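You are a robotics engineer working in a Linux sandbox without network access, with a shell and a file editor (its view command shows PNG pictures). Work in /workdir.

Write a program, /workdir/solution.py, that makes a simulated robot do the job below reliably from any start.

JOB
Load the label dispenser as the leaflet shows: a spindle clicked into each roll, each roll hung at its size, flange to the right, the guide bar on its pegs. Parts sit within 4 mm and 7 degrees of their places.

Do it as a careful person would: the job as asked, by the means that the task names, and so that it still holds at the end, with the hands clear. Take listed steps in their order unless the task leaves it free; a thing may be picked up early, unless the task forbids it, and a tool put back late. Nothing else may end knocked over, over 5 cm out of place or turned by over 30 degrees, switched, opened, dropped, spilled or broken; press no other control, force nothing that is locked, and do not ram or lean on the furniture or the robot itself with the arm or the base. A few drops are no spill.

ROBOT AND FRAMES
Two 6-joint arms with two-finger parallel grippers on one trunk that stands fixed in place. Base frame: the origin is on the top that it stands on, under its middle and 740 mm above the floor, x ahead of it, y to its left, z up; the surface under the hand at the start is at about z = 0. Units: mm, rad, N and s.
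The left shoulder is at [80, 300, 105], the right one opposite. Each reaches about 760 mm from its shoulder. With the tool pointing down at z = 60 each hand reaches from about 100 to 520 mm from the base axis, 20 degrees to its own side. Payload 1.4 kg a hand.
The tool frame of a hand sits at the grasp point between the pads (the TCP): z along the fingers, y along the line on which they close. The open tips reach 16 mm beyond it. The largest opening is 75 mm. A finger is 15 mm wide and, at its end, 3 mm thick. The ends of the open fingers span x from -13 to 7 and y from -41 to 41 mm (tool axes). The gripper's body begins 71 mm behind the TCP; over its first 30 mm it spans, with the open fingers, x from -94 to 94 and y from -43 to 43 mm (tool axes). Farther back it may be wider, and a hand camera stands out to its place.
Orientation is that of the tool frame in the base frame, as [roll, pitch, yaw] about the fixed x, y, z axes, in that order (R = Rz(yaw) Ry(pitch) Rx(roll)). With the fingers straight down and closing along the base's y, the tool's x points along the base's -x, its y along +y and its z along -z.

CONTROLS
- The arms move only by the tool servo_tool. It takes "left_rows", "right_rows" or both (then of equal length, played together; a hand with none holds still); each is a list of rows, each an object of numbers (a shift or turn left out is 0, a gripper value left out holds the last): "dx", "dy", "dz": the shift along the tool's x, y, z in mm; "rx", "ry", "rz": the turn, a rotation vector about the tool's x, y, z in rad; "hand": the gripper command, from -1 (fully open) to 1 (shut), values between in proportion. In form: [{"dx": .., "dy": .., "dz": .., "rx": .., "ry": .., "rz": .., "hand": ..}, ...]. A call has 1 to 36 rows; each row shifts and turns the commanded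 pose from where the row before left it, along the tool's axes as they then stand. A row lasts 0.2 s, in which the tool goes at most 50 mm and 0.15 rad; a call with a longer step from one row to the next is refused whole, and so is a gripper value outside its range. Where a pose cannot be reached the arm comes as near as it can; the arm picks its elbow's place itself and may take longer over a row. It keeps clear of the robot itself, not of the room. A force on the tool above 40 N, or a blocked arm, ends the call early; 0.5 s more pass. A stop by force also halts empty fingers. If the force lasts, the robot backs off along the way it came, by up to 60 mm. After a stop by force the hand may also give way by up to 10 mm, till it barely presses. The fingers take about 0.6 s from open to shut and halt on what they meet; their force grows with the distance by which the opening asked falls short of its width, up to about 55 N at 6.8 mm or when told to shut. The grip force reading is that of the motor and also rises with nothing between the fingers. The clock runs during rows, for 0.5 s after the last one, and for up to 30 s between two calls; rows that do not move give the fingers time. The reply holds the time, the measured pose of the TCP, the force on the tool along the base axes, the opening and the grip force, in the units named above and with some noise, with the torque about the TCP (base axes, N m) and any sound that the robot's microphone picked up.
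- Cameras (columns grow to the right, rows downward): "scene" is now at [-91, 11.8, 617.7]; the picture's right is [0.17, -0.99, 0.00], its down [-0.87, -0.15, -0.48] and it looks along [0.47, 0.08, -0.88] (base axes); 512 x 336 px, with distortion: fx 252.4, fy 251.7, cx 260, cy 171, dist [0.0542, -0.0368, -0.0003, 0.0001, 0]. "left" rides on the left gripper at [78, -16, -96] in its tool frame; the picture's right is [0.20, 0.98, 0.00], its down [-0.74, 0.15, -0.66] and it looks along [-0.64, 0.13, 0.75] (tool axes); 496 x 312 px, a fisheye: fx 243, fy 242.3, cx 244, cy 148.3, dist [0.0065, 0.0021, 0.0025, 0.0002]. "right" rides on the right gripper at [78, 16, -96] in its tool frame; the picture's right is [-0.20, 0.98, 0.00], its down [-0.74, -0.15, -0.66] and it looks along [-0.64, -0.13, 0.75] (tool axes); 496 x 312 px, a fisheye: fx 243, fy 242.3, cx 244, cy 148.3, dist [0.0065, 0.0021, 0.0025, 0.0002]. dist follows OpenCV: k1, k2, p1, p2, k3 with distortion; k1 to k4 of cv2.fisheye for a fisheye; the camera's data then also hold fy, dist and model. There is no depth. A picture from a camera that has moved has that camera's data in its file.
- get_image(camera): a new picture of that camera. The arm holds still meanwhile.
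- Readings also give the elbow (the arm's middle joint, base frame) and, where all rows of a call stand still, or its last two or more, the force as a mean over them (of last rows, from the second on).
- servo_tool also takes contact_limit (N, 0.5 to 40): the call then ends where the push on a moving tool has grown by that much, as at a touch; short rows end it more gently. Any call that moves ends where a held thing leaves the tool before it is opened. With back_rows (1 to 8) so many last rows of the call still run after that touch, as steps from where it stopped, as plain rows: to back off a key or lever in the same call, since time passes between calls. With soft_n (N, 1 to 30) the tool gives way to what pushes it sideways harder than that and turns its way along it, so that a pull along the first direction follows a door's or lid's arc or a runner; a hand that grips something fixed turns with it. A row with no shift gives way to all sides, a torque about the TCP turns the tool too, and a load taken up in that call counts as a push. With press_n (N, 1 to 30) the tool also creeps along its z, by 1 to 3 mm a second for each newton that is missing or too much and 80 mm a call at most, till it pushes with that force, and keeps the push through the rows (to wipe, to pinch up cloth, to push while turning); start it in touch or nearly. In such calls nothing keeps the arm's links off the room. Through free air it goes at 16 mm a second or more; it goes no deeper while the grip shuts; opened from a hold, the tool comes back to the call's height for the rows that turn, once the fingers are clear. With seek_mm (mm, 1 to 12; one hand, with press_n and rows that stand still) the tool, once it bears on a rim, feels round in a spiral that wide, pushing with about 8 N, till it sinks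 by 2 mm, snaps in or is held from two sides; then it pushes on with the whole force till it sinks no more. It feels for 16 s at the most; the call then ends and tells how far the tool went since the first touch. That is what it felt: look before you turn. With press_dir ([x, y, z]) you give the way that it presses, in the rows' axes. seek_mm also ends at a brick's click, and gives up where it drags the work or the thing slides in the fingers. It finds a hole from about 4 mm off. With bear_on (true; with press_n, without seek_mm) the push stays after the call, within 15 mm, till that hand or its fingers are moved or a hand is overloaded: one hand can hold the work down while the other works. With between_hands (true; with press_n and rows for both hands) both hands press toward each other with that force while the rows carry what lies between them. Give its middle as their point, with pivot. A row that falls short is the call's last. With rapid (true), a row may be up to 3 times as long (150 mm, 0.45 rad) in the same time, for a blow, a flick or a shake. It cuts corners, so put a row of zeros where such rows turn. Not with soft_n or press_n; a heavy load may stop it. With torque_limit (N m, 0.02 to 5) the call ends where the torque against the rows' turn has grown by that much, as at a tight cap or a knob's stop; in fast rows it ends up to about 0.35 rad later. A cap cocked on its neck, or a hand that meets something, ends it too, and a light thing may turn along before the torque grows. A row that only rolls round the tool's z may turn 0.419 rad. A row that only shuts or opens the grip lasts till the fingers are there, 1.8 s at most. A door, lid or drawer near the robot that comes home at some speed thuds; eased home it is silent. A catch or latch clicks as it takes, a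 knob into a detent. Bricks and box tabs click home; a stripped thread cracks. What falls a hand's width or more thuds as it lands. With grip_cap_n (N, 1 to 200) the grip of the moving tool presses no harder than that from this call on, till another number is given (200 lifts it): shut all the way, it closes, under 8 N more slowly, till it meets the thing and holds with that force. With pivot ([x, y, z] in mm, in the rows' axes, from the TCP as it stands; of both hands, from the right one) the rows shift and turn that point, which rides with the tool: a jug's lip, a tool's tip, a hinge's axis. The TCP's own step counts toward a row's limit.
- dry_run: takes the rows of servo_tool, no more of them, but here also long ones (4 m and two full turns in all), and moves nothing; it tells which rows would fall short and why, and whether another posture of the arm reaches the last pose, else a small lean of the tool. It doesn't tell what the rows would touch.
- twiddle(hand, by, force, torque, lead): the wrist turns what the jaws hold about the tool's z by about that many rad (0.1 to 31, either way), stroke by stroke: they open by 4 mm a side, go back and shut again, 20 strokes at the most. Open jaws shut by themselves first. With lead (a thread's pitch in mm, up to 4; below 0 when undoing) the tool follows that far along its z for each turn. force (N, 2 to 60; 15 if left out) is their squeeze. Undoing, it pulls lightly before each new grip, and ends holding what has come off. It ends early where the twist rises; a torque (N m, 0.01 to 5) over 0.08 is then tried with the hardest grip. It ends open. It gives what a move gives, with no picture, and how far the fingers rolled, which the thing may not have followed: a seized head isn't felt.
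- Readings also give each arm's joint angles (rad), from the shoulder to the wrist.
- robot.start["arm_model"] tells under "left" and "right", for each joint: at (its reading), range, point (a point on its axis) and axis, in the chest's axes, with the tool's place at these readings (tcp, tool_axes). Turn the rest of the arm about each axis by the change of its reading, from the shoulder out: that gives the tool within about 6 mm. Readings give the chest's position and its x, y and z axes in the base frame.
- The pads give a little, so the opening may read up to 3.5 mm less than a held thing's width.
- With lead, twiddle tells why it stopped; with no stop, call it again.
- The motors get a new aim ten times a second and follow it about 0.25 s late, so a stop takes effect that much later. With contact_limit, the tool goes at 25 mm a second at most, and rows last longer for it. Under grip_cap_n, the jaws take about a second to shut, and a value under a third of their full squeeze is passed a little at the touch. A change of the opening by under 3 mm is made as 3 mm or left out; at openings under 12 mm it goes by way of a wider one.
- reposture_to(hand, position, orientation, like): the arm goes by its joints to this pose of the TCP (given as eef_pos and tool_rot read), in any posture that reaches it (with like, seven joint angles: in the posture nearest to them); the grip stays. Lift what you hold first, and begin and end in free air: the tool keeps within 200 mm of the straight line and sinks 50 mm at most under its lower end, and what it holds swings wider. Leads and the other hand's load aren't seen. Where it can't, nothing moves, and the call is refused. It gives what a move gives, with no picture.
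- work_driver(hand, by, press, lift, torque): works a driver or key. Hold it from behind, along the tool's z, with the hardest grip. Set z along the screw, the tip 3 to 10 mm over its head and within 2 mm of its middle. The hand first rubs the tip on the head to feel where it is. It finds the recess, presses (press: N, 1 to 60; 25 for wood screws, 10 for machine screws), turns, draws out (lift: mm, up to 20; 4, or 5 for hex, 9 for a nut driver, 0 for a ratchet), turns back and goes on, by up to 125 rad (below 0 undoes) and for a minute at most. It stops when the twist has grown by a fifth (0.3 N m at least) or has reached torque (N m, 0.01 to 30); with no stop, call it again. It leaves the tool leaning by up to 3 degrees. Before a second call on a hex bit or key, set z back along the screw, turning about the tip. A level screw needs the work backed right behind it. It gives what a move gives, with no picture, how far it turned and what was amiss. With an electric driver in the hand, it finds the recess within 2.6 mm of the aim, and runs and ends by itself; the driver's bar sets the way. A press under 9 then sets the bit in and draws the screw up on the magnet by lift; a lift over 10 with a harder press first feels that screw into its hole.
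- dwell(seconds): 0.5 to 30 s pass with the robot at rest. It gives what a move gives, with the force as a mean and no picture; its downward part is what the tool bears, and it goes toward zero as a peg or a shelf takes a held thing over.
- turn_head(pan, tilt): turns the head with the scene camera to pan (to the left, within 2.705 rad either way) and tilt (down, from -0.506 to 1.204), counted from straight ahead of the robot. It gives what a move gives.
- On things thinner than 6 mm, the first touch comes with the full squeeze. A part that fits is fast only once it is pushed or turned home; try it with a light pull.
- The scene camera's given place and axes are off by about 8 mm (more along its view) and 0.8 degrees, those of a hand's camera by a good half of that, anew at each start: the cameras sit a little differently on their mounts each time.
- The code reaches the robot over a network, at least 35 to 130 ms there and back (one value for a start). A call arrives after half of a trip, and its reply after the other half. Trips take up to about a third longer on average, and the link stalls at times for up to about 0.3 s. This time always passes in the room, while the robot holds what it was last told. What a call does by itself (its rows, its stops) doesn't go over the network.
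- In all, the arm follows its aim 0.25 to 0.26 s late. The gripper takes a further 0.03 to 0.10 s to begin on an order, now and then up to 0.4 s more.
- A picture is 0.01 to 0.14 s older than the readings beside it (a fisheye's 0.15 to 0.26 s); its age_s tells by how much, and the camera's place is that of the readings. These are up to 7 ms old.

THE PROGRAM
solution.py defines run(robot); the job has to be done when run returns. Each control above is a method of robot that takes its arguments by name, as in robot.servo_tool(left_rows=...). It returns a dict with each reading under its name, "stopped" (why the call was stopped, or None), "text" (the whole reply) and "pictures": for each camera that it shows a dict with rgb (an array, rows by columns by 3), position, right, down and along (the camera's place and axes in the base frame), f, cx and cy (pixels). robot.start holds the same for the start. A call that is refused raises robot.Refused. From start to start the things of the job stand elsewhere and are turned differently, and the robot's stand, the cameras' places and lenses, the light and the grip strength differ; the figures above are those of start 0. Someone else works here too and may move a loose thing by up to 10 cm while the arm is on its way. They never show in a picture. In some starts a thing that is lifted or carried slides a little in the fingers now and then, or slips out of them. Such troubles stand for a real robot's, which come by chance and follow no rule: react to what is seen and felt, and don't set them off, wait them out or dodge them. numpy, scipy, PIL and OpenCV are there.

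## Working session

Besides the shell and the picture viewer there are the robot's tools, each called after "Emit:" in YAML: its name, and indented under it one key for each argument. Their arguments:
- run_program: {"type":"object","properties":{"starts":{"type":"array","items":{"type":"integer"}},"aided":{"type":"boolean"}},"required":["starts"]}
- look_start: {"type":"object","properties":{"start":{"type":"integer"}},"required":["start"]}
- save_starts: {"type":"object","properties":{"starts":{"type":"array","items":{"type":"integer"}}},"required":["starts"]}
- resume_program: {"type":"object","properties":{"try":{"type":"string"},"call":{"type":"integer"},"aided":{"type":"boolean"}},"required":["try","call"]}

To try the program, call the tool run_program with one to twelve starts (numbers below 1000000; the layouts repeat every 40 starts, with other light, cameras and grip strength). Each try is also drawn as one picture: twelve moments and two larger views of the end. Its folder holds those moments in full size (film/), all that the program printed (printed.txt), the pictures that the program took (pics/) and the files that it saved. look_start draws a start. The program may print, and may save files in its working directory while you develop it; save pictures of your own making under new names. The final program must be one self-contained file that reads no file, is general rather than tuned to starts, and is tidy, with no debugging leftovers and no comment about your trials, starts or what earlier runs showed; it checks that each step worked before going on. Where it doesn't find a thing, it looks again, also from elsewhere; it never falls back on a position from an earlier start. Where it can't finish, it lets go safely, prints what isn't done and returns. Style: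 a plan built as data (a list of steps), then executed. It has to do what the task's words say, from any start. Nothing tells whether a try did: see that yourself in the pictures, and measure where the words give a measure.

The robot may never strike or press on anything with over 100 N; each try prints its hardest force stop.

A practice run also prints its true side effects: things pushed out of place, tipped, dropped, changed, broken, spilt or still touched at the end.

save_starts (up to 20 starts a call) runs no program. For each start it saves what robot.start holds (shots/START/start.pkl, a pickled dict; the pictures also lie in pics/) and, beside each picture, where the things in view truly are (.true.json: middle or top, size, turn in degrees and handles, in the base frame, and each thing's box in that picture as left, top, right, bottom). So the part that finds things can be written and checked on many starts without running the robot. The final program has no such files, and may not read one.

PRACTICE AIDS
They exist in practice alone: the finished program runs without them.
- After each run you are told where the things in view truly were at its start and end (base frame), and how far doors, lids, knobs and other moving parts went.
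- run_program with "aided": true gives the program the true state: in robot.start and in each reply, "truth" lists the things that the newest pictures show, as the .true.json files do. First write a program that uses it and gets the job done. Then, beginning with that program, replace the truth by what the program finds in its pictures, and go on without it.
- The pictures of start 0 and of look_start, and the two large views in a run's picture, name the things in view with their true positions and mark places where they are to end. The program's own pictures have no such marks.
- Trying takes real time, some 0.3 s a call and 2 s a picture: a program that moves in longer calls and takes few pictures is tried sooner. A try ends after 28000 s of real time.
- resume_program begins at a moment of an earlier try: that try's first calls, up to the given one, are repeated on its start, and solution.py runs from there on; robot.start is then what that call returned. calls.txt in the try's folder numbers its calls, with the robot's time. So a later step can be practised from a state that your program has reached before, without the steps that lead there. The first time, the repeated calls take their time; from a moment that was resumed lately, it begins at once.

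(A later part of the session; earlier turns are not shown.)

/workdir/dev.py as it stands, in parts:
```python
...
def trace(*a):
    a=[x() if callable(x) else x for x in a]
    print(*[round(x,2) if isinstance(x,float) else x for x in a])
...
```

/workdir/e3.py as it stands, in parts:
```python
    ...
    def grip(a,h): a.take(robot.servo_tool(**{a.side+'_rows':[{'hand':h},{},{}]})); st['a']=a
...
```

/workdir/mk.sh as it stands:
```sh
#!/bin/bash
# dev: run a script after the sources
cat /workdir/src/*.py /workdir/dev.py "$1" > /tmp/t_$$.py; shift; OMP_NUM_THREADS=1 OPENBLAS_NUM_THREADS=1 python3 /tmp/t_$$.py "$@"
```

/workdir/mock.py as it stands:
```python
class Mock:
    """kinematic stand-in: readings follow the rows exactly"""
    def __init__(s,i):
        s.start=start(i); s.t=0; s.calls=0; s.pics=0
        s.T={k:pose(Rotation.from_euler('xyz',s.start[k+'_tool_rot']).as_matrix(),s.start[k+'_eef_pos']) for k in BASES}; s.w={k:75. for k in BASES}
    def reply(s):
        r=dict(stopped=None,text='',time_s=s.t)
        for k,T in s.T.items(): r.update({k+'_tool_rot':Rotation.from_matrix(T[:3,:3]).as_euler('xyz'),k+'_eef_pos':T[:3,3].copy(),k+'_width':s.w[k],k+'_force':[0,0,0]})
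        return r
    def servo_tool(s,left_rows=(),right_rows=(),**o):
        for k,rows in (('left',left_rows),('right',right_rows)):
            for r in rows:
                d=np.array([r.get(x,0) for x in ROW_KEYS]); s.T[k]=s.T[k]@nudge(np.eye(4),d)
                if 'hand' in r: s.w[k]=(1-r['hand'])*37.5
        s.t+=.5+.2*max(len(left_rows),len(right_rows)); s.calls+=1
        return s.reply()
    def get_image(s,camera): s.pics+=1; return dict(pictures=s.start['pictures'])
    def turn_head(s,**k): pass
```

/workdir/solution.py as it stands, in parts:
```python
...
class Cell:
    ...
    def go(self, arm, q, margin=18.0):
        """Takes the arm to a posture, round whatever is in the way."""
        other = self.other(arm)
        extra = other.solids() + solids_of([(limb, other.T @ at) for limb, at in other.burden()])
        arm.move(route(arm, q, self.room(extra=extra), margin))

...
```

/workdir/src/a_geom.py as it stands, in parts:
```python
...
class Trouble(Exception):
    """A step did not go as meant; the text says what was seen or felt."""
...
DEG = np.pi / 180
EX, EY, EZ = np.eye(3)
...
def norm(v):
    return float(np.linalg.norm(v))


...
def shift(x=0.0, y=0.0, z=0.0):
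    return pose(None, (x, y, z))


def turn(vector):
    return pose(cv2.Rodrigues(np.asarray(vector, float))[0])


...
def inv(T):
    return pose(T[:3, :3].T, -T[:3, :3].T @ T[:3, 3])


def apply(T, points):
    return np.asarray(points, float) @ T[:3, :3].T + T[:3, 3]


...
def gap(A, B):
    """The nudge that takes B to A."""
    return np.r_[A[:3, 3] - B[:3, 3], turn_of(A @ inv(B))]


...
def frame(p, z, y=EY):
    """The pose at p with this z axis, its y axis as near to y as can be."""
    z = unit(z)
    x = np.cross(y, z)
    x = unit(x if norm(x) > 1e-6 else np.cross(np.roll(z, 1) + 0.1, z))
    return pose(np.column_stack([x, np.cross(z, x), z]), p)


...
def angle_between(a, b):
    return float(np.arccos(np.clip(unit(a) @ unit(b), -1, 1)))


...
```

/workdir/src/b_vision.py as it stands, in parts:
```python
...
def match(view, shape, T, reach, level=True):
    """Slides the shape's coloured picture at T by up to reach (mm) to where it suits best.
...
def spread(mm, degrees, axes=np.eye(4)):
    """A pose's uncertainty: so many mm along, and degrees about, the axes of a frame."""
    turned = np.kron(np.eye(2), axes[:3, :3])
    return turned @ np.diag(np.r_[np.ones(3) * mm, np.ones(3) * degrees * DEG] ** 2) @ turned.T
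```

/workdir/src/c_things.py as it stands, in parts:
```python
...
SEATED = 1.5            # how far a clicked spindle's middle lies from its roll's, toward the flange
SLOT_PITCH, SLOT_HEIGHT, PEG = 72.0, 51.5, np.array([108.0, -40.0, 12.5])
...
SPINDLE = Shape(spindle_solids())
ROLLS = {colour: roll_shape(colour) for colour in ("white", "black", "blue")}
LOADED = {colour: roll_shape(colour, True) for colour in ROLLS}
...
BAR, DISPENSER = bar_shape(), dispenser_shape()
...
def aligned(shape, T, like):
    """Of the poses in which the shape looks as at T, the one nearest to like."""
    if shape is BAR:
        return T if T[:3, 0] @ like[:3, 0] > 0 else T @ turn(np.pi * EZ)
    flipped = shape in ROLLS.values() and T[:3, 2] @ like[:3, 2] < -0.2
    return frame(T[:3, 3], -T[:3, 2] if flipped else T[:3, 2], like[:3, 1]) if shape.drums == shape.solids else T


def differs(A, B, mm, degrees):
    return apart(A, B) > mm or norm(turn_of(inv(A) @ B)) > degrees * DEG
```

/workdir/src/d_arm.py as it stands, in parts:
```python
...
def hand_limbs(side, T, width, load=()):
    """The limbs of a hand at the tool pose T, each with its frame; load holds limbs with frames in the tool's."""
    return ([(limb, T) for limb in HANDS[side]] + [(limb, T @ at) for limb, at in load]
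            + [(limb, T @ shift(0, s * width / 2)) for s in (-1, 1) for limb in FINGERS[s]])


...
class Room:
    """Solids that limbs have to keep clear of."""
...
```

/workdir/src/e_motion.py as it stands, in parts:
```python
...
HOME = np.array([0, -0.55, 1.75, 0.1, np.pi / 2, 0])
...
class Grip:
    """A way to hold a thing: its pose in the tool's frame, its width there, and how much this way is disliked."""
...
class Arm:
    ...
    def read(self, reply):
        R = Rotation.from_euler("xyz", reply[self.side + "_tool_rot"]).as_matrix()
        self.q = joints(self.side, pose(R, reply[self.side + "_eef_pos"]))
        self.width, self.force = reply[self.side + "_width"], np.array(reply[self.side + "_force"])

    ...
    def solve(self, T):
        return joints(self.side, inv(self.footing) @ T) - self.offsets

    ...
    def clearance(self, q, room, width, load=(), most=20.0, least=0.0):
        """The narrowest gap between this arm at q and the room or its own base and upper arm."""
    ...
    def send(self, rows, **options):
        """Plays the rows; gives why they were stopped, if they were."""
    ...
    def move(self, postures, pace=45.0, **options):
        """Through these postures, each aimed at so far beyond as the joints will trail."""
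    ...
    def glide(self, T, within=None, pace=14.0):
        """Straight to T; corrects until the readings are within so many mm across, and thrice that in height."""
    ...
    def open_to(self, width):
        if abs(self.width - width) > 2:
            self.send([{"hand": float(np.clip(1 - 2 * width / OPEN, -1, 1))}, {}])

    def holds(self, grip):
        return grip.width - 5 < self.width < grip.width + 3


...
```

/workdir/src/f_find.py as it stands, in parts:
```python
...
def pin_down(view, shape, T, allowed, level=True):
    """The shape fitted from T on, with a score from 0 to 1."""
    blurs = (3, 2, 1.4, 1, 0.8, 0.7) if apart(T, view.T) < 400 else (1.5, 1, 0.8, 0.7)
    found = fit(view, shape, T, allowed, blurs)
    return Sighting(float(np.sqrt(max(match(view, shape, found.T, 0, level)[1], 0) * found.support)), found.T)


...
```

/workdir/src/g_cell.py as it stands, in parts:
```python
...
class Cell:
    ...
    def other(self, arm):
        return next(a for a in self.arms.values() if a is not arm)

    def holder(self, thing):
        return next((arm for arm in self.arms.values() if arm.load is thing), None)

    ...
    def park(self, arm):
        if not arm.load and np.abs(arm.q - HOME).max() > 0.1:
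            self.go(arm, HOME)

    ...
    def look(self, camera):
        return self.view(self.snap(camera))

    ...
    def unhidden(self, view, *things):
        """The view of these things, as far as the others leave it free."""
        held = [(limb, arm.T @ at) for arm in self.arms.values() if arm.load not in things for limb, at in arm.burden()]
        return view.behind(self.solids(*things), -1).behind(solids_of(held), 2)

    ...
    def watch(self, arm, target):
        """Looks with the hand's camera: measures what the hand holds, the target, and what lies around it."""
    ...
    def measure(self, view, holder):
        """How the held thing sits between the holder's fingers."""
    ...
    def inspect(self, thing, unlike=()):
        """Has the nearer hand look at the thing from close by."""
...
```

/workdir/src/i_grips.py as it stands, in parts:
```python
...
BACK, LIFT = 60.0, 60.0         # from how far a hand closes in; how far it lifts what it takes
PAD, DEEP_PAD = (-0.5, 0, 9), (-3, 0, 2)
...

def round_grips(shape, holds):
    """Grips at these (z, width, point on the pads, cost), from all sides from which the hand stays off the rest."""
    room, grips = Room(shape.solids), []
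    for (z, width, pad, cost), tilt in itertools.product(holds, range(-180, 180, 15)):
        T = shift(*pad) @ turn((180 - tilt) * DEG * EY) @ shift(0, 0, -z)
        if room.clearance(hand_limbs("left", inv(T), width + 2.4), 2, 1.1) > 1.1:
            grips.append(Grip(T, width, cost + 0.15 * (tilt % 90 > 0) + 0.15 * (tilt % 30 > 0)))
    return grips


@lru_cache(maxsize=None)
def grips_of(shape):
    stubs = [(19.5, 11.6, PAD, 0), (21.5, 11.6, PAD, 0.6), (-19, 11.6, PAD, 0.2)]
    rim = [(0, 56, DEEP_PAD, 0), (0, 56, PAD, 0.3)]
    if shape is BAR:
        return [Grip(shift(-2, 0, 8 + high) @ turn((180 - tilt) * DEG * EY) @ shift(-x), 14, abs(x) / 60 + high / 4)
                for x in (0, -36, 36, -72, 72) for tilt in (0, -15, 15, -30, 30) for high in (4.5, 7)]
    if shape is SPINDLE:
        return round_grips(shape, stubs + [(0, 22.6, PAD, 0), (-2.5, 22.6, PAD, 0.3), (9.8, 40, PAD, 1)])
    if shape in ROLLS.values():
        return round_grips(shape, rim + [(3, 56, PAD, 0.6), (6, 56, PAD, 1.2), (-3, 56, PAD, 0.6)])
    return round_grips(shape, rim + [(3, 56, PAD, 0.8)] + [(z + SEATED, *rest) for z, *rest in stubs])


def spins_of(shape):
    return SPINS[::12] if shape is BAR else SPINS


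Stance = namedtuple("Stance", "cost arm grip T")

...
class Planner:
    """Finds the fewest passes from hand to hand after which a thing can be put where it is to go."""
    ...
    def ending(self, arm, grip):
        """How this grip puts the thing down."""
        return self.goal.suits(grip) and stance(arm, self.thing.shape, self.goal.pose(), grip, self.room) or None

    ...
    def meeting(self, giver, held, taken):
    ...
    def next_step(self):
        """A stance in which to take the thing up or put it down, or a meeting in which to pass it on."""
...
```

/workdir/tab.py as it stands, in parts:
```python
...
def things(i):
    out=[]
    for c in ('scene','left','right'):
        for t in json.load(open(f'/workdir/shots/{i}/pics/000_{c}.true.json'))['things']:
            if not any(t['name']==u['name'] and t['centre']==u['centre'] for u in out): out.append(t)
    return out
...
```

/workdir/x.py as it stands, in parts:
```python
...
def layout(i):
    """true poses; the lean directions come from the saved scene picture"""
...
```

```bash
cd /workdir && python3 - <<'E'
p='src/i_grips.py'; s=open(p).read()
a=s.index('def round_grips'); b=s.index('def spins_of')
s=s[:a]+'''def round_grips(shape, holds):
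    """Grips from all sides. A hold: the places along the axis, of which the first that leaves the hand off the rest of
    the thing is taken, the width there, the point on the pads, and a cost."""
    room, grips = Room(shape.solids), []
    for (places, width, pad, cost), tilt in itertools.product(holds, range(-180, 180, 15)):
        for z in places:
            T = shift(*pad) @ turn((180 - tilt) * DEG * EY) @ shift(0, 0, -z)
            if room.clearance(hand_limbs("left", inv(T), width + 5), 2, 1.4) > 1.4:
                grips.append(Grip(T, width, cost + 0.15 * (tilt % 90 > 0) + 0.15 * (tilt % 30 > 0)))
                break
    return grips


@lru_cache(maxsize=None)
def grips_of(shape):
    rim = [((0,), 56, DEEP_PAD, 0), ((0,), 56, PAD, 0.3), ((3,), 56, PAD, 0.7)]
    upper, lower = np.arange(19.8, 23.5, 0.8), -np.arange(17.5, 21, 0.8)
    if shape is BAR:
        return [Grip(shift(-2, 0, 8 + high) @ turn((180 - tilt) * DEG * EY) @ shift(-x), 14, abs(x) / 60 + high / 4)
                for x in (0, -36, 36, -72, 72) for tilt in (0, -15, 15, -30, 30) for high in (4.5, 7)]
    if shape is SPINDLE:
        return round_grips(shape, [(upper, 11.6, PAD, 0), (lower, 11.6, PAD, 0.2), ((-1, -2, -3, -4), 22.6, PAD, 0),
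                                   ((9.8,), 40, PAD, 1)])
    if shape in ROLLS.values():
        return round_grips(shape, rim + [((6,), 56, PAD, 1.3), ((-3,), 56, PAD, 0.7)])
    return round_grips(shape, rim + [(upper + SEATED, 11.6, PAD, 0), (lower - SEATED, 11.6, PAD, 0.2)])


'''+s[b:]
open(p,'w').write(s)
E
cat > src/j_skills.py <<'E'
# ---------------------------------------------------------------- taking, passing and putting

class Goal:
    """Where a thing is to go: a pose on a base. It enters from so far above it, held in a grip that suits."""

    def __init__(self, base, local, entry, suits=lambda grip: True):
        self.base, self.local, self.entry, self.suits = base, local, entry, suits

    def pose(self):
        return self.base.T @ self.local


def hover(cell, arm, T):
    """Brings the tool to T, with the other arm out of the way."""
    cell.park(cell.other(arm))
    if differs(arm.T, T, 8, 4):
        cell.go(arm, arm.solve(T))


def close_in(arm, T, within):
    """From behind T along the fingers to T."""
    arm.glide(T @ shift(0, 0, -26), within, 20)
    arm.glide(T @ shift(0, 0, -10))
    if arm.glide(T, within) > 4:
        raise Trouble(f"something holds the {arm.side} hand back")


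def shut(arm, thing, grip):
    arm.send([{"hand": 1}, {}])
    trace("  shut", arm.side, arm.width)
    if not arm.holds(grip):
        arm.open_to(grip.opening)
        raise Trouble(f"the {arm.side} hand missed the {thing.name}")


def let_go(arm):
    width, arm.load = arm.grip.opening, None
    arm.open_to(width)
    arm.glide(arm.T @ shift(0, 0, -BACK), pace=22)


def take(cell, thing, take):
    """Grasps a resting thing; tells whether it lay as planned for."""
    arm, planned = take.arm, thing.T
    arm.open_to(take.grip.opening)
    hover(cell, arm, take.T @ shift(0, 0, -BACK))
    cell.watch(arm, thing)
    if differs(thing.T, planned, 5, 9):
        return False
    T = thing.T @ inv(planned) @ take.T
    close_in(arm, T, 1.2)
    shut(arm, thing, take.grip)
    T = inv(arm.T) @ thing.T
    arm.load, arm.grip = thing, Grip(aligned(thing.shape, pose(take.grip.T[:3, :3], T[:3, 3] * (1, 0, 1)), T), take.grip.width)
    return True


def lift(cell, arm):
    arm.glide(shift(0, 0, 20) @ arm.T, pace=8)
    arm.glide(shift(0, 0, LIFT - 20) @ arm.T, pace=20)
    cell.measure(cell.look(arm.side), arm)


def pass_on(cell, thing, meeting):
    giver, taker = meeting.giver, cell.other(meeting.giver)
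    cell.park(taker)
    cell.go(giver, meeting.posture)
    taker.open_to(meeting.taken.opening)
    planned = giver.T @ meeting.between
    cell.go(taker, taker.solve(planned @ shift(0, 0, -BACK)))
    cell.measure(cell.look(giver.side), giver)
    view, start = cell.unhidden(cell.look(taker.side), thing), giver.T @ giver.grip.T
    seen = max((pin_down(view, thing.shape, T, spread(2.5, 1.5), False)
                for T in (start, match(view, thing.shape, start, 8, False)[2])), key=lambda s: s.score)
    T = aligned(thing.shape, seen.T, planned @ meeting.taken.T) @ inv(meeting.taken.T)
    trace("  pass", seen.score, gap(seen.T, start) * [1, 1, 1, 57, 57, 57], gap(T, planned) * [1, 1, 1, 57, 57, 57])
    if seen.score < 0.4 or differs(T, planned, 8, 9):
        raise Trouble(f"the {thing.name} is not held out as planned")
    close_in(taker, T, 1.0)
    shut(taker, thing, meeting.taken)
    taker.load, taker.grip = thing, meeting.taken
    let_go(giver)
    cell.measure(cell.look(taker.side), taker)
    cell.park(giver)


def lower(arm, T):
    """Down to T in short steps; gives the height that is left where the thing meets something first."""
    while True:
        left = arm.T[2, 3] - T[2, 3]
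        step = min(left, 9)
        arm.glide(shift(0, 0, left - step) @ T, pace=6)
        trace("   lower", gap(arm.T, T)[:3], arm.force)
        if step == left or arm.T[2, 3] - T[2, 3] > left - 0.45 * step:
            return arm.T[2, 3] - T[2, 3]


def put(cell, thing, goal, ending):
    """Sets the held thing down at its goal, still in the grip; tells whether all stood as planned for."""
    arm = ending.arm
    hover(cell, arm, shift(0, 0, LIFT) @ ending.T)
    cell.watch(arm, goal.base)
    T = aligned(thing.shape, goal.pose(), arm.T @ arm.grip.T) @ inv(arm.grip.T)
    if differs(T, ending.T, 5, 5):
        return False
    arm.glide(shift(0, 0, goal.entry) @ T, 0.7)
    left = lower(arm, shift(0, 0, -1) @ T)
    if left > 5:
        arm.glide(shift(0, 0, LIFT) @ T)
        raise Trouble(f"the {thing.name} stops {left:.0f} mm above its place")
    thing.T = aligned(thing.shape, goal.pose(), arm.T @ arm.grip.T)
    return True


def bring(cell, thing, goal):
    """Gets the thing to its goal, from wherever it is; gives the arm that holds it there."""
    for _ in range(14):
        for needed in (goal.base, thing):
            if not needed.near and not cell.holder(needed):
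                cell.inspect(needed)
        step = Planner(cell, thing, goal).next_step()
        trace(thing.name, lambda: say(cell, thing, step))
        if isinstance(step, Meeting):
            pass_on(cell, thing, step)
        elif not cell.holder(thing):
            if take(cell, thing, step):
                lift(cell, step.arm)
        elif put(cell, thing, goal, step):
            return step.arm
    raise Trouble(f"the {thing.name} does not stay as it is seen")


E
cat >> dev.py <<'E'
def gname(g): return f"w{g.width:.0f}z{apply(inv(g.T),PAD)[2]:.0f}t{np.arctan2(g.T[0,2],-g.T[2,2])/DEG:.0f}"+(f"x{apply(inv(g.T),PAD)[0]:.0f}" if g.width==14 else '')
def say(cell,thing,step):
    if isinstance(step,Meeting): return f"pass>{cell.other(step.giver).side[0].upper()} {gname(step.taken)} c{step.cost:.1f}"
    return f"{'put' if cell.holder(thing) else 'take'} {step.arm.side[0].upper()} {gname(step.grip)} tilt{angle_between(step.T[:3,2],-EZ)/DEG:.0f} c{step.cost:.1f}"
E
cat pl.py > x.py; cat >> x.py <<'E'
def dry(c,thing,goal):
    out=[]
    for _ in range(8):
        try: step=Planner(c,thing,goal).next_step()
        except Trouble as e: out.append('FAIL'); break
        out.append(say(c,thing,step))
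        try:
            if isinstance(step,Meeting):
                g=step.giver; t=c.other(g); c.park(t); c.go(g,step.posture); t.open_to(step.taken.opening); T=g.T@step.between; c.go(t,t.solve(T@shift(0,0,-BACK))); t.glide(T); t.open_to(step.taken.width); t.load,t.grip=thing,step.taken; let_go(g); c.park(g)
            elif not c.holder(thing):
                a=step.arm; a.open_to(step.grip.opening); hover(c,a,step.T@shift(0,0,-BACK)); a.glide(step.T); a.open_to(step.grip.width); a.load,a.grip=thing,step.grip; a.glide(shift(0,0,LIFT)@a.T)
            else:
                a=step.arm; hover(c,a,shift(0,0,LIFT)@step.T); a.glide(step.T); thing.T=a.T@a.grip.T; let_go(a); break
        except Trouble as e: out.append('FAIL '+str(e)); break
    for a in c.arms.values(): a.load=None; a.move([HOME])
    thing.T=goal.pose(); return ' > '.join(out)
for i in map(int,sys.argv[1:]):
    c=layout(i); t0=time.time(); print('==',i)
    LB=c['loading block']; D=c['dispenser']
    for k,colour in enumerate(ROLLS):
        r=c[colour+' roll']; holes=[shift(x,0,28) for x in (0,-80,80)]
        free=[h for h in holes if all(norm((t.T-LB.T@h)[:2,3])>59 for t in c.things if t.shape in ROLLS.values() and t is not r)] or holes
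        print(' roll',dry(c,r,Goal(LB,free[0],8)),round(time.time()-t0)); r.T=frame(r.T[:3,3],EZ)
        s=c['spindle']; print(' spin',round(s.T[2,2],1),dry(c,s,Goal(r,shift(0,0,5),40)),round(time.time()-t0)); c.things.remove(s); r.shape=LOADED[colour]
        print(' hang',dry(c,r,Goal(D,shift(72*k-72,0,SLOT_HEIGHT)@turn(np.pi/2*EY),42)),round(time.time()-t0))
    print(' bar',dry(c,c['guide bar'],Goal(D,shift(0,-40,18.5),25)),round(time.time()-t0))
E
cp x.py dry.py; ./mk.sh dry.py 0 3
```

```text
== 0
 roll take L w56z3t0 tilt0 c1.5 > put L w56z3t0 tilt0 c1.5 1
 spin 0.4 take R w12z23t-60 tilt9 c0.9 > put R w12z23t-60 tilt60 c2.2 1
 hang take L w12z23t15 tilt15 c1.1 > pass>R w56z1t75 c1.8 > put R w56z1t75 tilt15 c1.2 2
 roll take L w56z3t-15 tilt15 c2.1 > put L w56z3t-15 tilt15 c2.1 3
 spin 0.4 take R w12z23t-60 tilt7 c0.9 > put R w12z23t-60 tilt60 c2.2 3
 hang take L w12z21t0 tilt0 c0.7 > pass>R w56z3t90 c1.3 > put R w56z3t90 tilt15 c1.6 5
 roll take L w56z3t0 tilt0 c1.5 > put L w56z3t0 tilt0 c1.5 5
 spin 0.4 take L w12z21t45 tilt22 c1.1 > put L w12z21t45 tilt45 c1.8 5
 hang take R w56z3t-45 tilt45 c3.4 > put R w56z3t-45 tilt45 c2.8 6
 bar FAIL 6
== 3
 roll take L w56z3t0 tilt0 c1.5 > put L w56z3t0 tilt0 c1.5 0
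 spin 1.0 take R w12z23t-30 tilt30 c1.7 > put R w12z23t-30 tilt30 c1.2 1
 hang take L w12z21t0 tilt0 c0.7 > pass>R w56z3t90 c1.2 > put R w56z3t90 tilt15 c1.8 2
 roll take L w56z3t30 tilt16 c1.8 > put L w56z3t30 tilt30 c2.2 2
 spin 1.0 take R w12z23t-30 tilt30 c1.1 > put R w12z23t-30 tilt30 c1.2 2
 hang take R w56z0t30 tilt30 c3.4 > put R w56z0t30 tilt64 c5.9 3
 roll take L w56z3t0 tilt0 c1.6 > put L w56z3t0 tilt0 c1.5 3
 spin 1.0 take R w12z23t-30 tilt30 c1.1 > put R w12z23t-30 tilt30 c1.2 3
 hang take R w56z3t-45 tilt45 c3.4 > put R w56z3t-45 tilt45 c2.6 4
 bar FAIL 4
```

```bash
cd /workdir; wc -l src/*.py dev.py; cat src/a_geom.py src/b_vision.py
```

```text
  191 src/a_geom.py
  200 src/b_vision.py
   87 src/c_things.py
   99 src/d_arm.py
  171 src/e_motion.py
  115 src/f_find.py
  224 src/g_cell.py
  116 src/h_calib.py
  152 src/i_grips.py
  132 src/j_skills.py
   44 dev.py
 1531 total
import copy
import itertools
from collections import namedtuple
from functools import lru_cache

import cv2
import numpy as np
from scipy import ndimage
from scipy.optimize import least_squares
from scipy.spatial import ConvexHull
from scipy.spatial.transform import Rotation


class Trouble(Exception):
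    """A step did not go as meant; the text says what was seen or felt."""


# ---------------------------------------------------------------- poses (mm, rad, 4 x 4 matrices)

DEG = np.pi / 180
EX, EY, EZ = np.eye(3)


def unit(v):
    v = np.asarray(v, float)
    return v / np.maximum(np.linalg.norm(v, axis=-1, keepdims=True), 1e-9)


def norm(v):
    return float(np.linalg.norm(v))


def pose(R=None, p=(0, 0, 0)):
    T = np.eye(4)
    if R is not None:
        T[:3, :3] = R
    T[:3, 3] = p
    return T


def shift(x=0.0, y=0.0, z=0.0):
    return pose(None, (x, y, z))


def turn(vector):
    return pose(cv2.Rodrigues(np.asarray(vector, float))[0])


def turn_of(T):
    return Rotation.from_matrix(T[:3, :3]).as_rotvec()


def inv(T):
    return pose(T[:3, :3].T, -T[:3, :3].T @ T[:3, 3])


def apply(T, points):
    return np.asarray(points, float) @ T[:3, :3].T + T[:3, 3]


def nudge(T, d):
    """T shifted by d[:3] and turned by d[3:] about its own origin, both along the outer axes."""
    return pose(turn(d[3:])[:3, :3] @ T[:3, :3], T[:3, 3] + d[:3])


def gap(A, B):
    """The nudge that takes B to A."""
    return np.r_[A[:3, 3] - B[:3, 3], turn_of(A @ inv(B))]


def apart(A, B):
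    return norm(A[:3, 3] - B[:3, 3])


def frame(p, z, y=EY):
    """The pose at p with this z axis, its y axis as near to y as can be."""
    z = unit(z)
    x = np.cross(y, z)
    x = unit(x if norm(x) > 1e-6 else np.cross(np.roll(z, 1) + 0.1, z))
    return pose(np.column_stack([x, np.cross(z, x), z]), p)


def heading(angle, tilt=np.pi / 2):
    """The direction that leans from straight up by tilt, toward this angle about z."""
    return np.array([np.cos(angle) * np.sin(tilt), np.sin(angle) * np.sin(tilt), np.cos(tilt)])


def angle_between(a, b):
    return float(np.arccos(np.clip(unit(a) @ unit(b), -1, 1)))


def around(n):
    return np.arange(n) * 2 * np.pi / n


# ---------------------------------------------------------------- solids and shapes

class Solid:
    """A convex body of one colour."""

    def __init__(self, corners, colour=None, planes=None):
        self.corners, self.colour = np.asarray(corners, float), colour
        self.planes = np.unique(ConvexHull(corners).equations.round(4), axis=0) if planes is None else planes

    def moved(self, T):
        normals = self.planes[:, :3] @ T[:3, :3].T
        return Solid(apply(T, self.corners), self.colour, np.c_[normals, self.planes[:, 3] - normals @ T[:3, 3]])

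    def distance(self, points):
        return (self.planes[:, :3] @ points.T + self.planes[:, 3:]).max(0)

    def entry(self, eye, rays, grow=0.0):
        """At which multiple of each ray from the eye the solid, grown a little, begins; inf for a miss."""
        start = self.planes[:, :3] @ eye + self.planes[:, 3] - grow
        rate = self.planes[:, :3] @ rays.T
        t = -start[:, None] / np.where(np.abs(rate) < 1e-9, 1e-9, rate)
        near, far = np.where(rate < 0, t, 0).max(0), np.where(rate >= 0, t, np.inf).min(0)
        return np.where(near < far, near, np.inf)

    def skin(self, step):
        """Points all over the surface, about a step apart; the corners are among them."""
        points = [self.corners]
        for a, b, c in self.corners[ConvexHull(self.corners).simplices]:
            n = int(2 * max(norm(a - b), norm(b - c), norm(c - a)) / step) + 1
            i, j = np.nonzero(np.add.outer(np.arange(n + 1), np.arange(n + 1)) <= n)
            points.append(a + np.outer(i, b - a) / n + np.outer(j, c - a) / n)
        points = np.vstack(points)
        faces = (np.abs(points @ self.planes[:, :3].T + self.planes[:, 3]) < 0.05).sum(1)
        points = points[np.argsort(-faces, kind="stable")]
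        first = np.unique(np.floor(points / step), axis=0, return_index=True)[1]
        return np.vstack([self.corners, points[first]])


def box(xs, ys, zs, colour=None):
    return Solid(list(itertools.product(xs, ys, zs)), colour)


def line(a, b, step=3.0):
    """Points along an edge, each followed by the edge's direction."""
    a, b = np.array(a, float), np.array(b, float)
    n = max(1, int(round(norm(b - a) / step)))
    return np.c_[a + (b - a) * ((np.arange(n) + 0.5) / n)[:, None], np.tile(unit(b - a), (n, 1))]


def chain(corners, step=3.0):
    return np.vstack([line(a, b, step) for a, b in zip(corners, corners[1:])])


def rectangle(xs, ys, z, step=4.0):
    return chain([(xs[i], ys[j], z) for i, j in ((0, 0), (1, 0), (1, 1), (0, 1), (0, 0))], step)


def circle(x, y, z, radius, n=None):
    a = around(n or int(12 + 1.5 * radius))
    c, s, o = np.cos(a), np.sin(a), np.zeros(len(a))
    return np.c_[np.c_[c, s, o] * radius + (x, y, z), -s, c, o]


class Drum(Solid):
    """A round solid along z, with the radius r0 at z0 and r1 at z1."""

    def __init__(self, r0, z0, r1, z1, colour=None, x=0.0, y=0.0):
        self.wall = x, y, r0, z0, r1, z1
        self.rims = np.vstack([circle(x, y, z0, r0), circle(x, y, z1, r1)])
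        n = 24 if r0 > 15 else 16
        super().__init__(np.vstack([circle(x, y, z0, r0, n), circle(x, y, z1, r1, n)])[:, :3], colour)

    def flanks(self, eye):
        """The two lines along which the wall turns away from the eye."""
        x, y, r0, z0, r1, z1 = self.wall
        e = eye - (x, y, z0)
        cosine = (r0 + (r1 - r0) * e[2] / (z1 - z0)) / max(np.hypot(e[0], e[1]), 1e-6)
        ways = [heading(np.arctan2(e[1], e[0]) + side * np.arccos(cosine)) for side in (-1, 1) if abs(cosine) < 0.97]
        return [line(r0 * way + (x, y, z0), r1 * way + (x, y, z1), 2.0) for way in ways]


class Shape:
    """A kind of thing: its solids, the edges that show on it, and thin marks that only have a colour."""

    def __init__(self, solids, edges=(), marks=()):
        self.solids, self.marks = list(solids), list(marks)
        self.drums = [s for s in self.solids if isinstance(s, Drum)]
        self.edges = np.vstack(list(edges) + [d.rims for d in self.drums])
        self.corners = np.vstack([s.corners for s in self.solids])

    def outline(self, eye):
        """The edge points that are seen from the eye, with their directions."""
        points = np.vstack([self.edges] + [f for d in self.drums for f in d.flanks(eye)])
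        return points[np.min([s.entry(eye, points[:, :3] - eye, -0.2) for s in self.solids], axis=0) > 1]


# ---------------------------------------------------------------- pictures

WOOD = np.array([0.39, 0.60, 0.0])      # the desk's log red/green, log green/blue and log light

# How much a pixel speaks for a colour (1 or more: fully; -1 or less: against), from its two tints and its light.
COLOURS = {
    "desk": lambda a, b, light: np.minimum((a - 0.23) / 0.05, (b - 0.27) / 0.06),
    "orange": lambda a, b, light: np.minimum((a - 0.52) / 0.07, (b - 0.36) / 0.1),
    "red": lambda a, b, light: np.minimum((a - 0.58) / 0.12, (0.42 - b) / 0.12),
    "blue": lambda a, b, light: (-0.22 - a - b) / 0.15,
    "grey": lambda a, b, light: (0.3 - np.abs(a + b - 0.05)) / 0.12,
    "white": lambda a, b, light: np.minimum((0.3 - np.abs(a + b - 0.1)) / 0.12, (light + 0.35) / 0.4),
    "black": lambda a, b, light: np.minimum((0.4 - np.abs(a + b - 0.12)) / 0.15, (-0.15 - light) / 0.3),
    "pine": lambda a, b, light: np.maximum(np.minimum(np.minimum(0.27 - a, b - 0.19), 0.13 - a + 0.4 * b) / 0.04,
                                           np.minimum(np.maximum(a - b + 0.02, 0.27 - b) / 0.08, 0)),
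    "card": lambda a, b, light: (a - 0.13) / 0.08,
    "hole": lambda a, b, light: (0.1 - light) / 0.3,
}


def sample(image, uv, outside=0):
    shape = uv.shape[:-1]
    uv = uv.reshape(-1, 2).astype(np.float32)
    uv = np.vstack([uv, np.zeros((512 - len(uv) % 512, 2), np.float32)]).reshape(-1, 512, 2)
    got = cv2.remap(image, uv, None, cv2.INTER_LINEAR, borderValue=outside)
    return got.reshape((-1,) + image.shape[2:])[:int(np.prod(shape))].reshape(shape + image.shape[2:])


def camera_pose(picture):
    axes = np.column_stack([picture["right"], picture["down"], picture["along"]])
    return pose(Rotation.from_matrix(axes).as_matrix(), picture["position"])


def tones_of(picture):
    """Each pixel's two tints and its light."""
    log = np.log(cv2.GaussianBlur(np.asarray(picture["rgb"], np.float32), (0, 0), 0.6) + 8)
    return np.dstack([log[..., 0] - log[..., 1], log[..., 1] - log[..., 2], log[..., 1]])


def wood_tones(picture):
    """A sample of the tones of the desk's wood in a picture: they tell the camera's colour cast."""
    tones = tones_of(picture)[::6, ::6]
    return tones[(np.abs(tones[..., :2] - WOOD[:2]) < (0.15, 0.25)).all(-1)]


class View:
    """One picture with its lens. T is the camera's pose; depth holds how far each pixel sees unhindered."""

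    def __init__(self, picture, T, wood):
        self.T = T
        self.f = np.array([picture["f"], picture.get("fy", picture["f"])])
        self.c = np.array([picture["cx"], picture["cy"]])
        self.k = np.array(picture["dist"], float)
        self.fisheye = picture["model"] == "fisheye"
        self.rgb = cv2.GaussianBlur(np.asarray(picture["rgb"], np.float32), (0, 0), 0.6)
        self.size = np.array(self.rgb.shape[1::-1])
        self.rays = self.rays_of(np.moveaxis(np.indices(self.size), 0, -1).transpose(1, 0, 2))
        self.depth = np.pad(1e4 * (self.rays[2:-2, 2:-2, 2] > np.cos(59 * DEG)), 2).astype(np.float32)
        self.tones = np.moveaxis(tones_of(picture) - wood + WOOD, -1, 0)
        self.maps = {}

    def like(self, colour):
        if colour not in self.maps:
            self.maps[colour] = np.clip(COLOURS[colour](*self.tones), -1, 1).astype(np.float32)
        return self.maps[colour]

    def bend(self, t):
        k, t2 = self.k, t * t
        return 1 + t2 * (k[0] + t2 * (k[1] + (t2 * (k[2] + t2 * k[3]) if self.fisheye else 0)))

    def rays_of(self, uv):
        """The directions of these pixels, in the camera's frame."""
        d = (np.asarray(uv, float) - self.c) / self.f
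        t = r = np.maximum(np.linalg.norm(d, axis=-1), 1e-9)
        for _ in range(4):
            t = r / self.bend(t)
        t = t if self.fisheye else np.arctan(t)
        return np.concatenate([d * (np.sin(t) / r)[..., None], np.cos(t)[..., None]], -1)

    def pixels(self, points):
        X = apply(inv(self.T), points)
        r = np.maximum(np.hypot(X[..., 0], X[..., 1]), 1e-9)
        t = np.arctan2(r, X[..., 2])
        t = t if self.fisheye else np.tan(np.minimum(t, 1.0))
        return X[..., :2] * (t * self.bend(t) / r)[..., None] * self.f + self.c

    def shows(self, points):
        return sample(self.depth, self.pixels(points)) > np.linalg.norm(points - self.T[:3, 3], axis=-1)

    def window(self, points, border):
        uv = self.pixels(points)
        return (np.clip(uv.min(0) - border, 0, self.size).astype(int),
                np.clip(uv.max(0) + border + 1, 0, self.size).astype(int))

    def behind(self, solids, grow):
        """This view, with nothing seen behind these solids, grown by so many mm."""
        view = copy.copy(self)
        view.depth = depth = self.depth.copy()
        for solid in solids:
            c = solid.corners
            (u0, v0), (u1, v1) = self.window((c[:, None] + c[::3]).reshape(-1, 3) / 2, 6 + 2 * grow)
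            rays = self.rays[v0:v1:2, u0:u1:2]
            if rays.size:
                found = solid.moved(inv(self.T)).entry(np.zeros(3), rays.reshape(-1, 3), grow)
                found = np.where(found > 0, found, np.inf).reshape(rays.shape[:2]).repeat(2, 0).repeat(2, 1)
                depth[v0:v1, u0:u1] = np.minimum(depth[v0:v1, u0:u1], found[:v1 - v0, :u1 - u0])
        return view


def match(view, shape, T, reach, level=True):
    """Slides the shape's coloured picture at T by up to reach (mm) to where it suits best.

    Gives the area that speaks for it there, less that of its colour close around it; the share of its unhidden area
    that this is; and the pose: at the same height if level, else at the same distance from the camera."""
    eye, distance = view.T[:3, 3], apart(T, view.T)
    scale = view.f[0] / distance
    rim = int(2 + 5 * scale)
    lo, hi = view.window(apply(T, shape.corners), rim + 1)
    stride = int(np.sqrt(np.prod(hi - lo) / 2500)) + 1
    rays = view.rays[lo[1]:hi[1]:stride, lo[0]:hi[0]:stride]
    if not rays.size:
        return 0.0, 0.0, T
    local, bodies = inv(T) @ view.T, shape.solids + shape.marks
    hits = np.array([b.entry(local[:3, 3], rays.reshape(-1, 3) @ local[:3, :3].T) for b in bodies])
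    inside = np.isfinite(hits.min(0)).reshape(rays.shape[:2])
    colours = np.array([b.colour for b in bodies])[hits.argmin(0)].reshape(inside.shape)
    n = int(reach * scale) + 1
    wide = np.arange(lo[1] - n, hi[1] + n), np.arange(lo[0] - n, hi[0] + n)
    wide = np.ix_(np.clip(wide[0], 0, view.size[1] - 1), np.clip(wide[1], 0, view.size[0] - 1))
    free = (view.depth[wide] > distance - 12).astype(np.float32)

    def covered(image, mask):
        stamp = np.zeros((hi - lo)[::-1], np.float32)
        stamp[::stride, ::stride] = mask * (stride / scale) ** 2
        return cv2.matchTemplate(image, stamp, cv2.TM_CCORR)

    outside = ndimage.distance_transform_edt(~inside) * stride
    score = sum(covered(view.like(colour)[wide] * free, inside & (colours == colour)) for colour in set(colours[inside]))
    score = score - covered(np.maximum(view.like(bodies[0].colour)[wide], 0) * (view.depth[wide] > 5e3),
                            (outside > 1.5) & (outside <= rim))
    whole, steps = inside.sum() * (stride / scale) ** 2 + 1e-6, np.arange(-n, n + 1)
    v, u = np.unravel_index(np.argmax(score - 0.03 * whole * np.hypot(steps, steps[:, None]) / n), score.shape)
    ray = view.T[:3, :3] @ view.rays_of(view.pixels(T[:3, 3]) + (u - n, v - n))
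    length = (T[2, 3] - eye[2]) / ray[2] if level and ray[2] < -0.2 else distance
    share = score[v, u] / max(covered(free, inside)[v, u], 0.4 * whole)
    return float(score[v, u]), float(share), pose(T[:3, :3], eye + ray * length)


def edge_peaks(view, uv, normal, reach):
    """Offsets along the normals, and strengths from 0 to 1, of the colour steps near these pixels."""
    steps = np.arange(-reach - 1.5, reach + 1.6, 0.5)
    spots = uv[:, None] + steps[:, None] * normal[:, None]
    along = normal[:, None, ::-1] * (1, -1)
    colours = sum(sample(view.rgb, spots + k * along) for k in (-1, 0, 1)) / 3
    change, hue = colours[:, 4:] - colours[:, :-4], unit(colours[:, 2:-2] + 8)
    g = np.sqrt(9 * (change ** 2).sum(2) - 8 * (change * hue).sum(2) ** 2)   # a shadow leaves the hue as it is
    left, mid, right = g[:, :-2], g[:, 1:-1], g[:, 2:]
    peak = (mid > left) & (mid >= right)
    offsets = steps[3:-3] + 0.25 * (left - right) / np.minimum(left + right - 2 * mid, -1e-6) * peak
    contrast = mid / (colours.mean(axis=(1, 2))[:, None] + 25)
    return offsets, np.clip((contrast - 0.07) / 0.3, 0, 1) * peak * np.sqrt(mid / (g.max(1, keepdims=True) + 1e-6))


Fit = namedtuple("Fit", "T support seen information")


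def fit(view, shape, T, spread, blurs=(3, 2, 1.4, 1, 0.8, 0.7)):
    """Lays the shape's edges on the picture's, from T on. spread (6 x 6) says how far the pose may be from T."""
    prior, start = np.linalg.inv(spread), T
    result = Fit(T, 0.0, 0.0, np.zeros((6, 6)))
    for blur in blurs:
        edges = shape.outline(apply(inv(T), view.T[:3, 3]))
        shown = view.shows(apply(T, edges[:, :3]))
        if shown.sum() < 12:
            return Fit(start, 0.0, 0.0, np.zeros((6, 6)))
        points, ways = edges[shown, :3], edges[shown, 3:]
        uv = view.pixels(apply(T, points))
        normal = unit((view.pixels(apply(T, points + 0.5 * ways)) - uv)[:, ::-1] * (1, -1))
        offsets, strength = edge_peaks(view, uv, normal, np.ceil(2.5 * blur))
        J = np.stack([((view.pixels(apply(nudge(T, d), points)) - uv) * normal).sum(1) / d.max()
                      for d in np.diag([0.1] * 3 + [0.001] * 3)], 1)
        step = np.zeros(6)
        for _ in range(6):
            weights = strength * np.exp(-0.5 * ((offsets - (J @ step)[:, None]) / blur) ** 2)
            total = weights.sum(1)
            trust = total / (total + 0.15)
            weighted = J.T * trust / (2 * blur) ** 2
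            aim = (weights * offsets).sum(1) / (total + 1e-9)
            step = np.linalg.solve(weighted @ J + prior, weighted @ aim - prior @ gap(T, start))
        T = nudge(T, step)
        result = Fit(T, float(trust.mean()), float(shown.mean()), weighted @ J)
    return result


def spread(mm, degrees, axes=np.eye(4)):
    """A pose's uncertainty: so many mm along, and degrees about, the axes of a frame."""
    turned = np.kron(np.eye(2), axes[:3, :3])
    return turned @ np.diag(np.r_[np.ones(3) * mm, np.ones(3) * degrees * DEG] ** 2) @ turned.T
```

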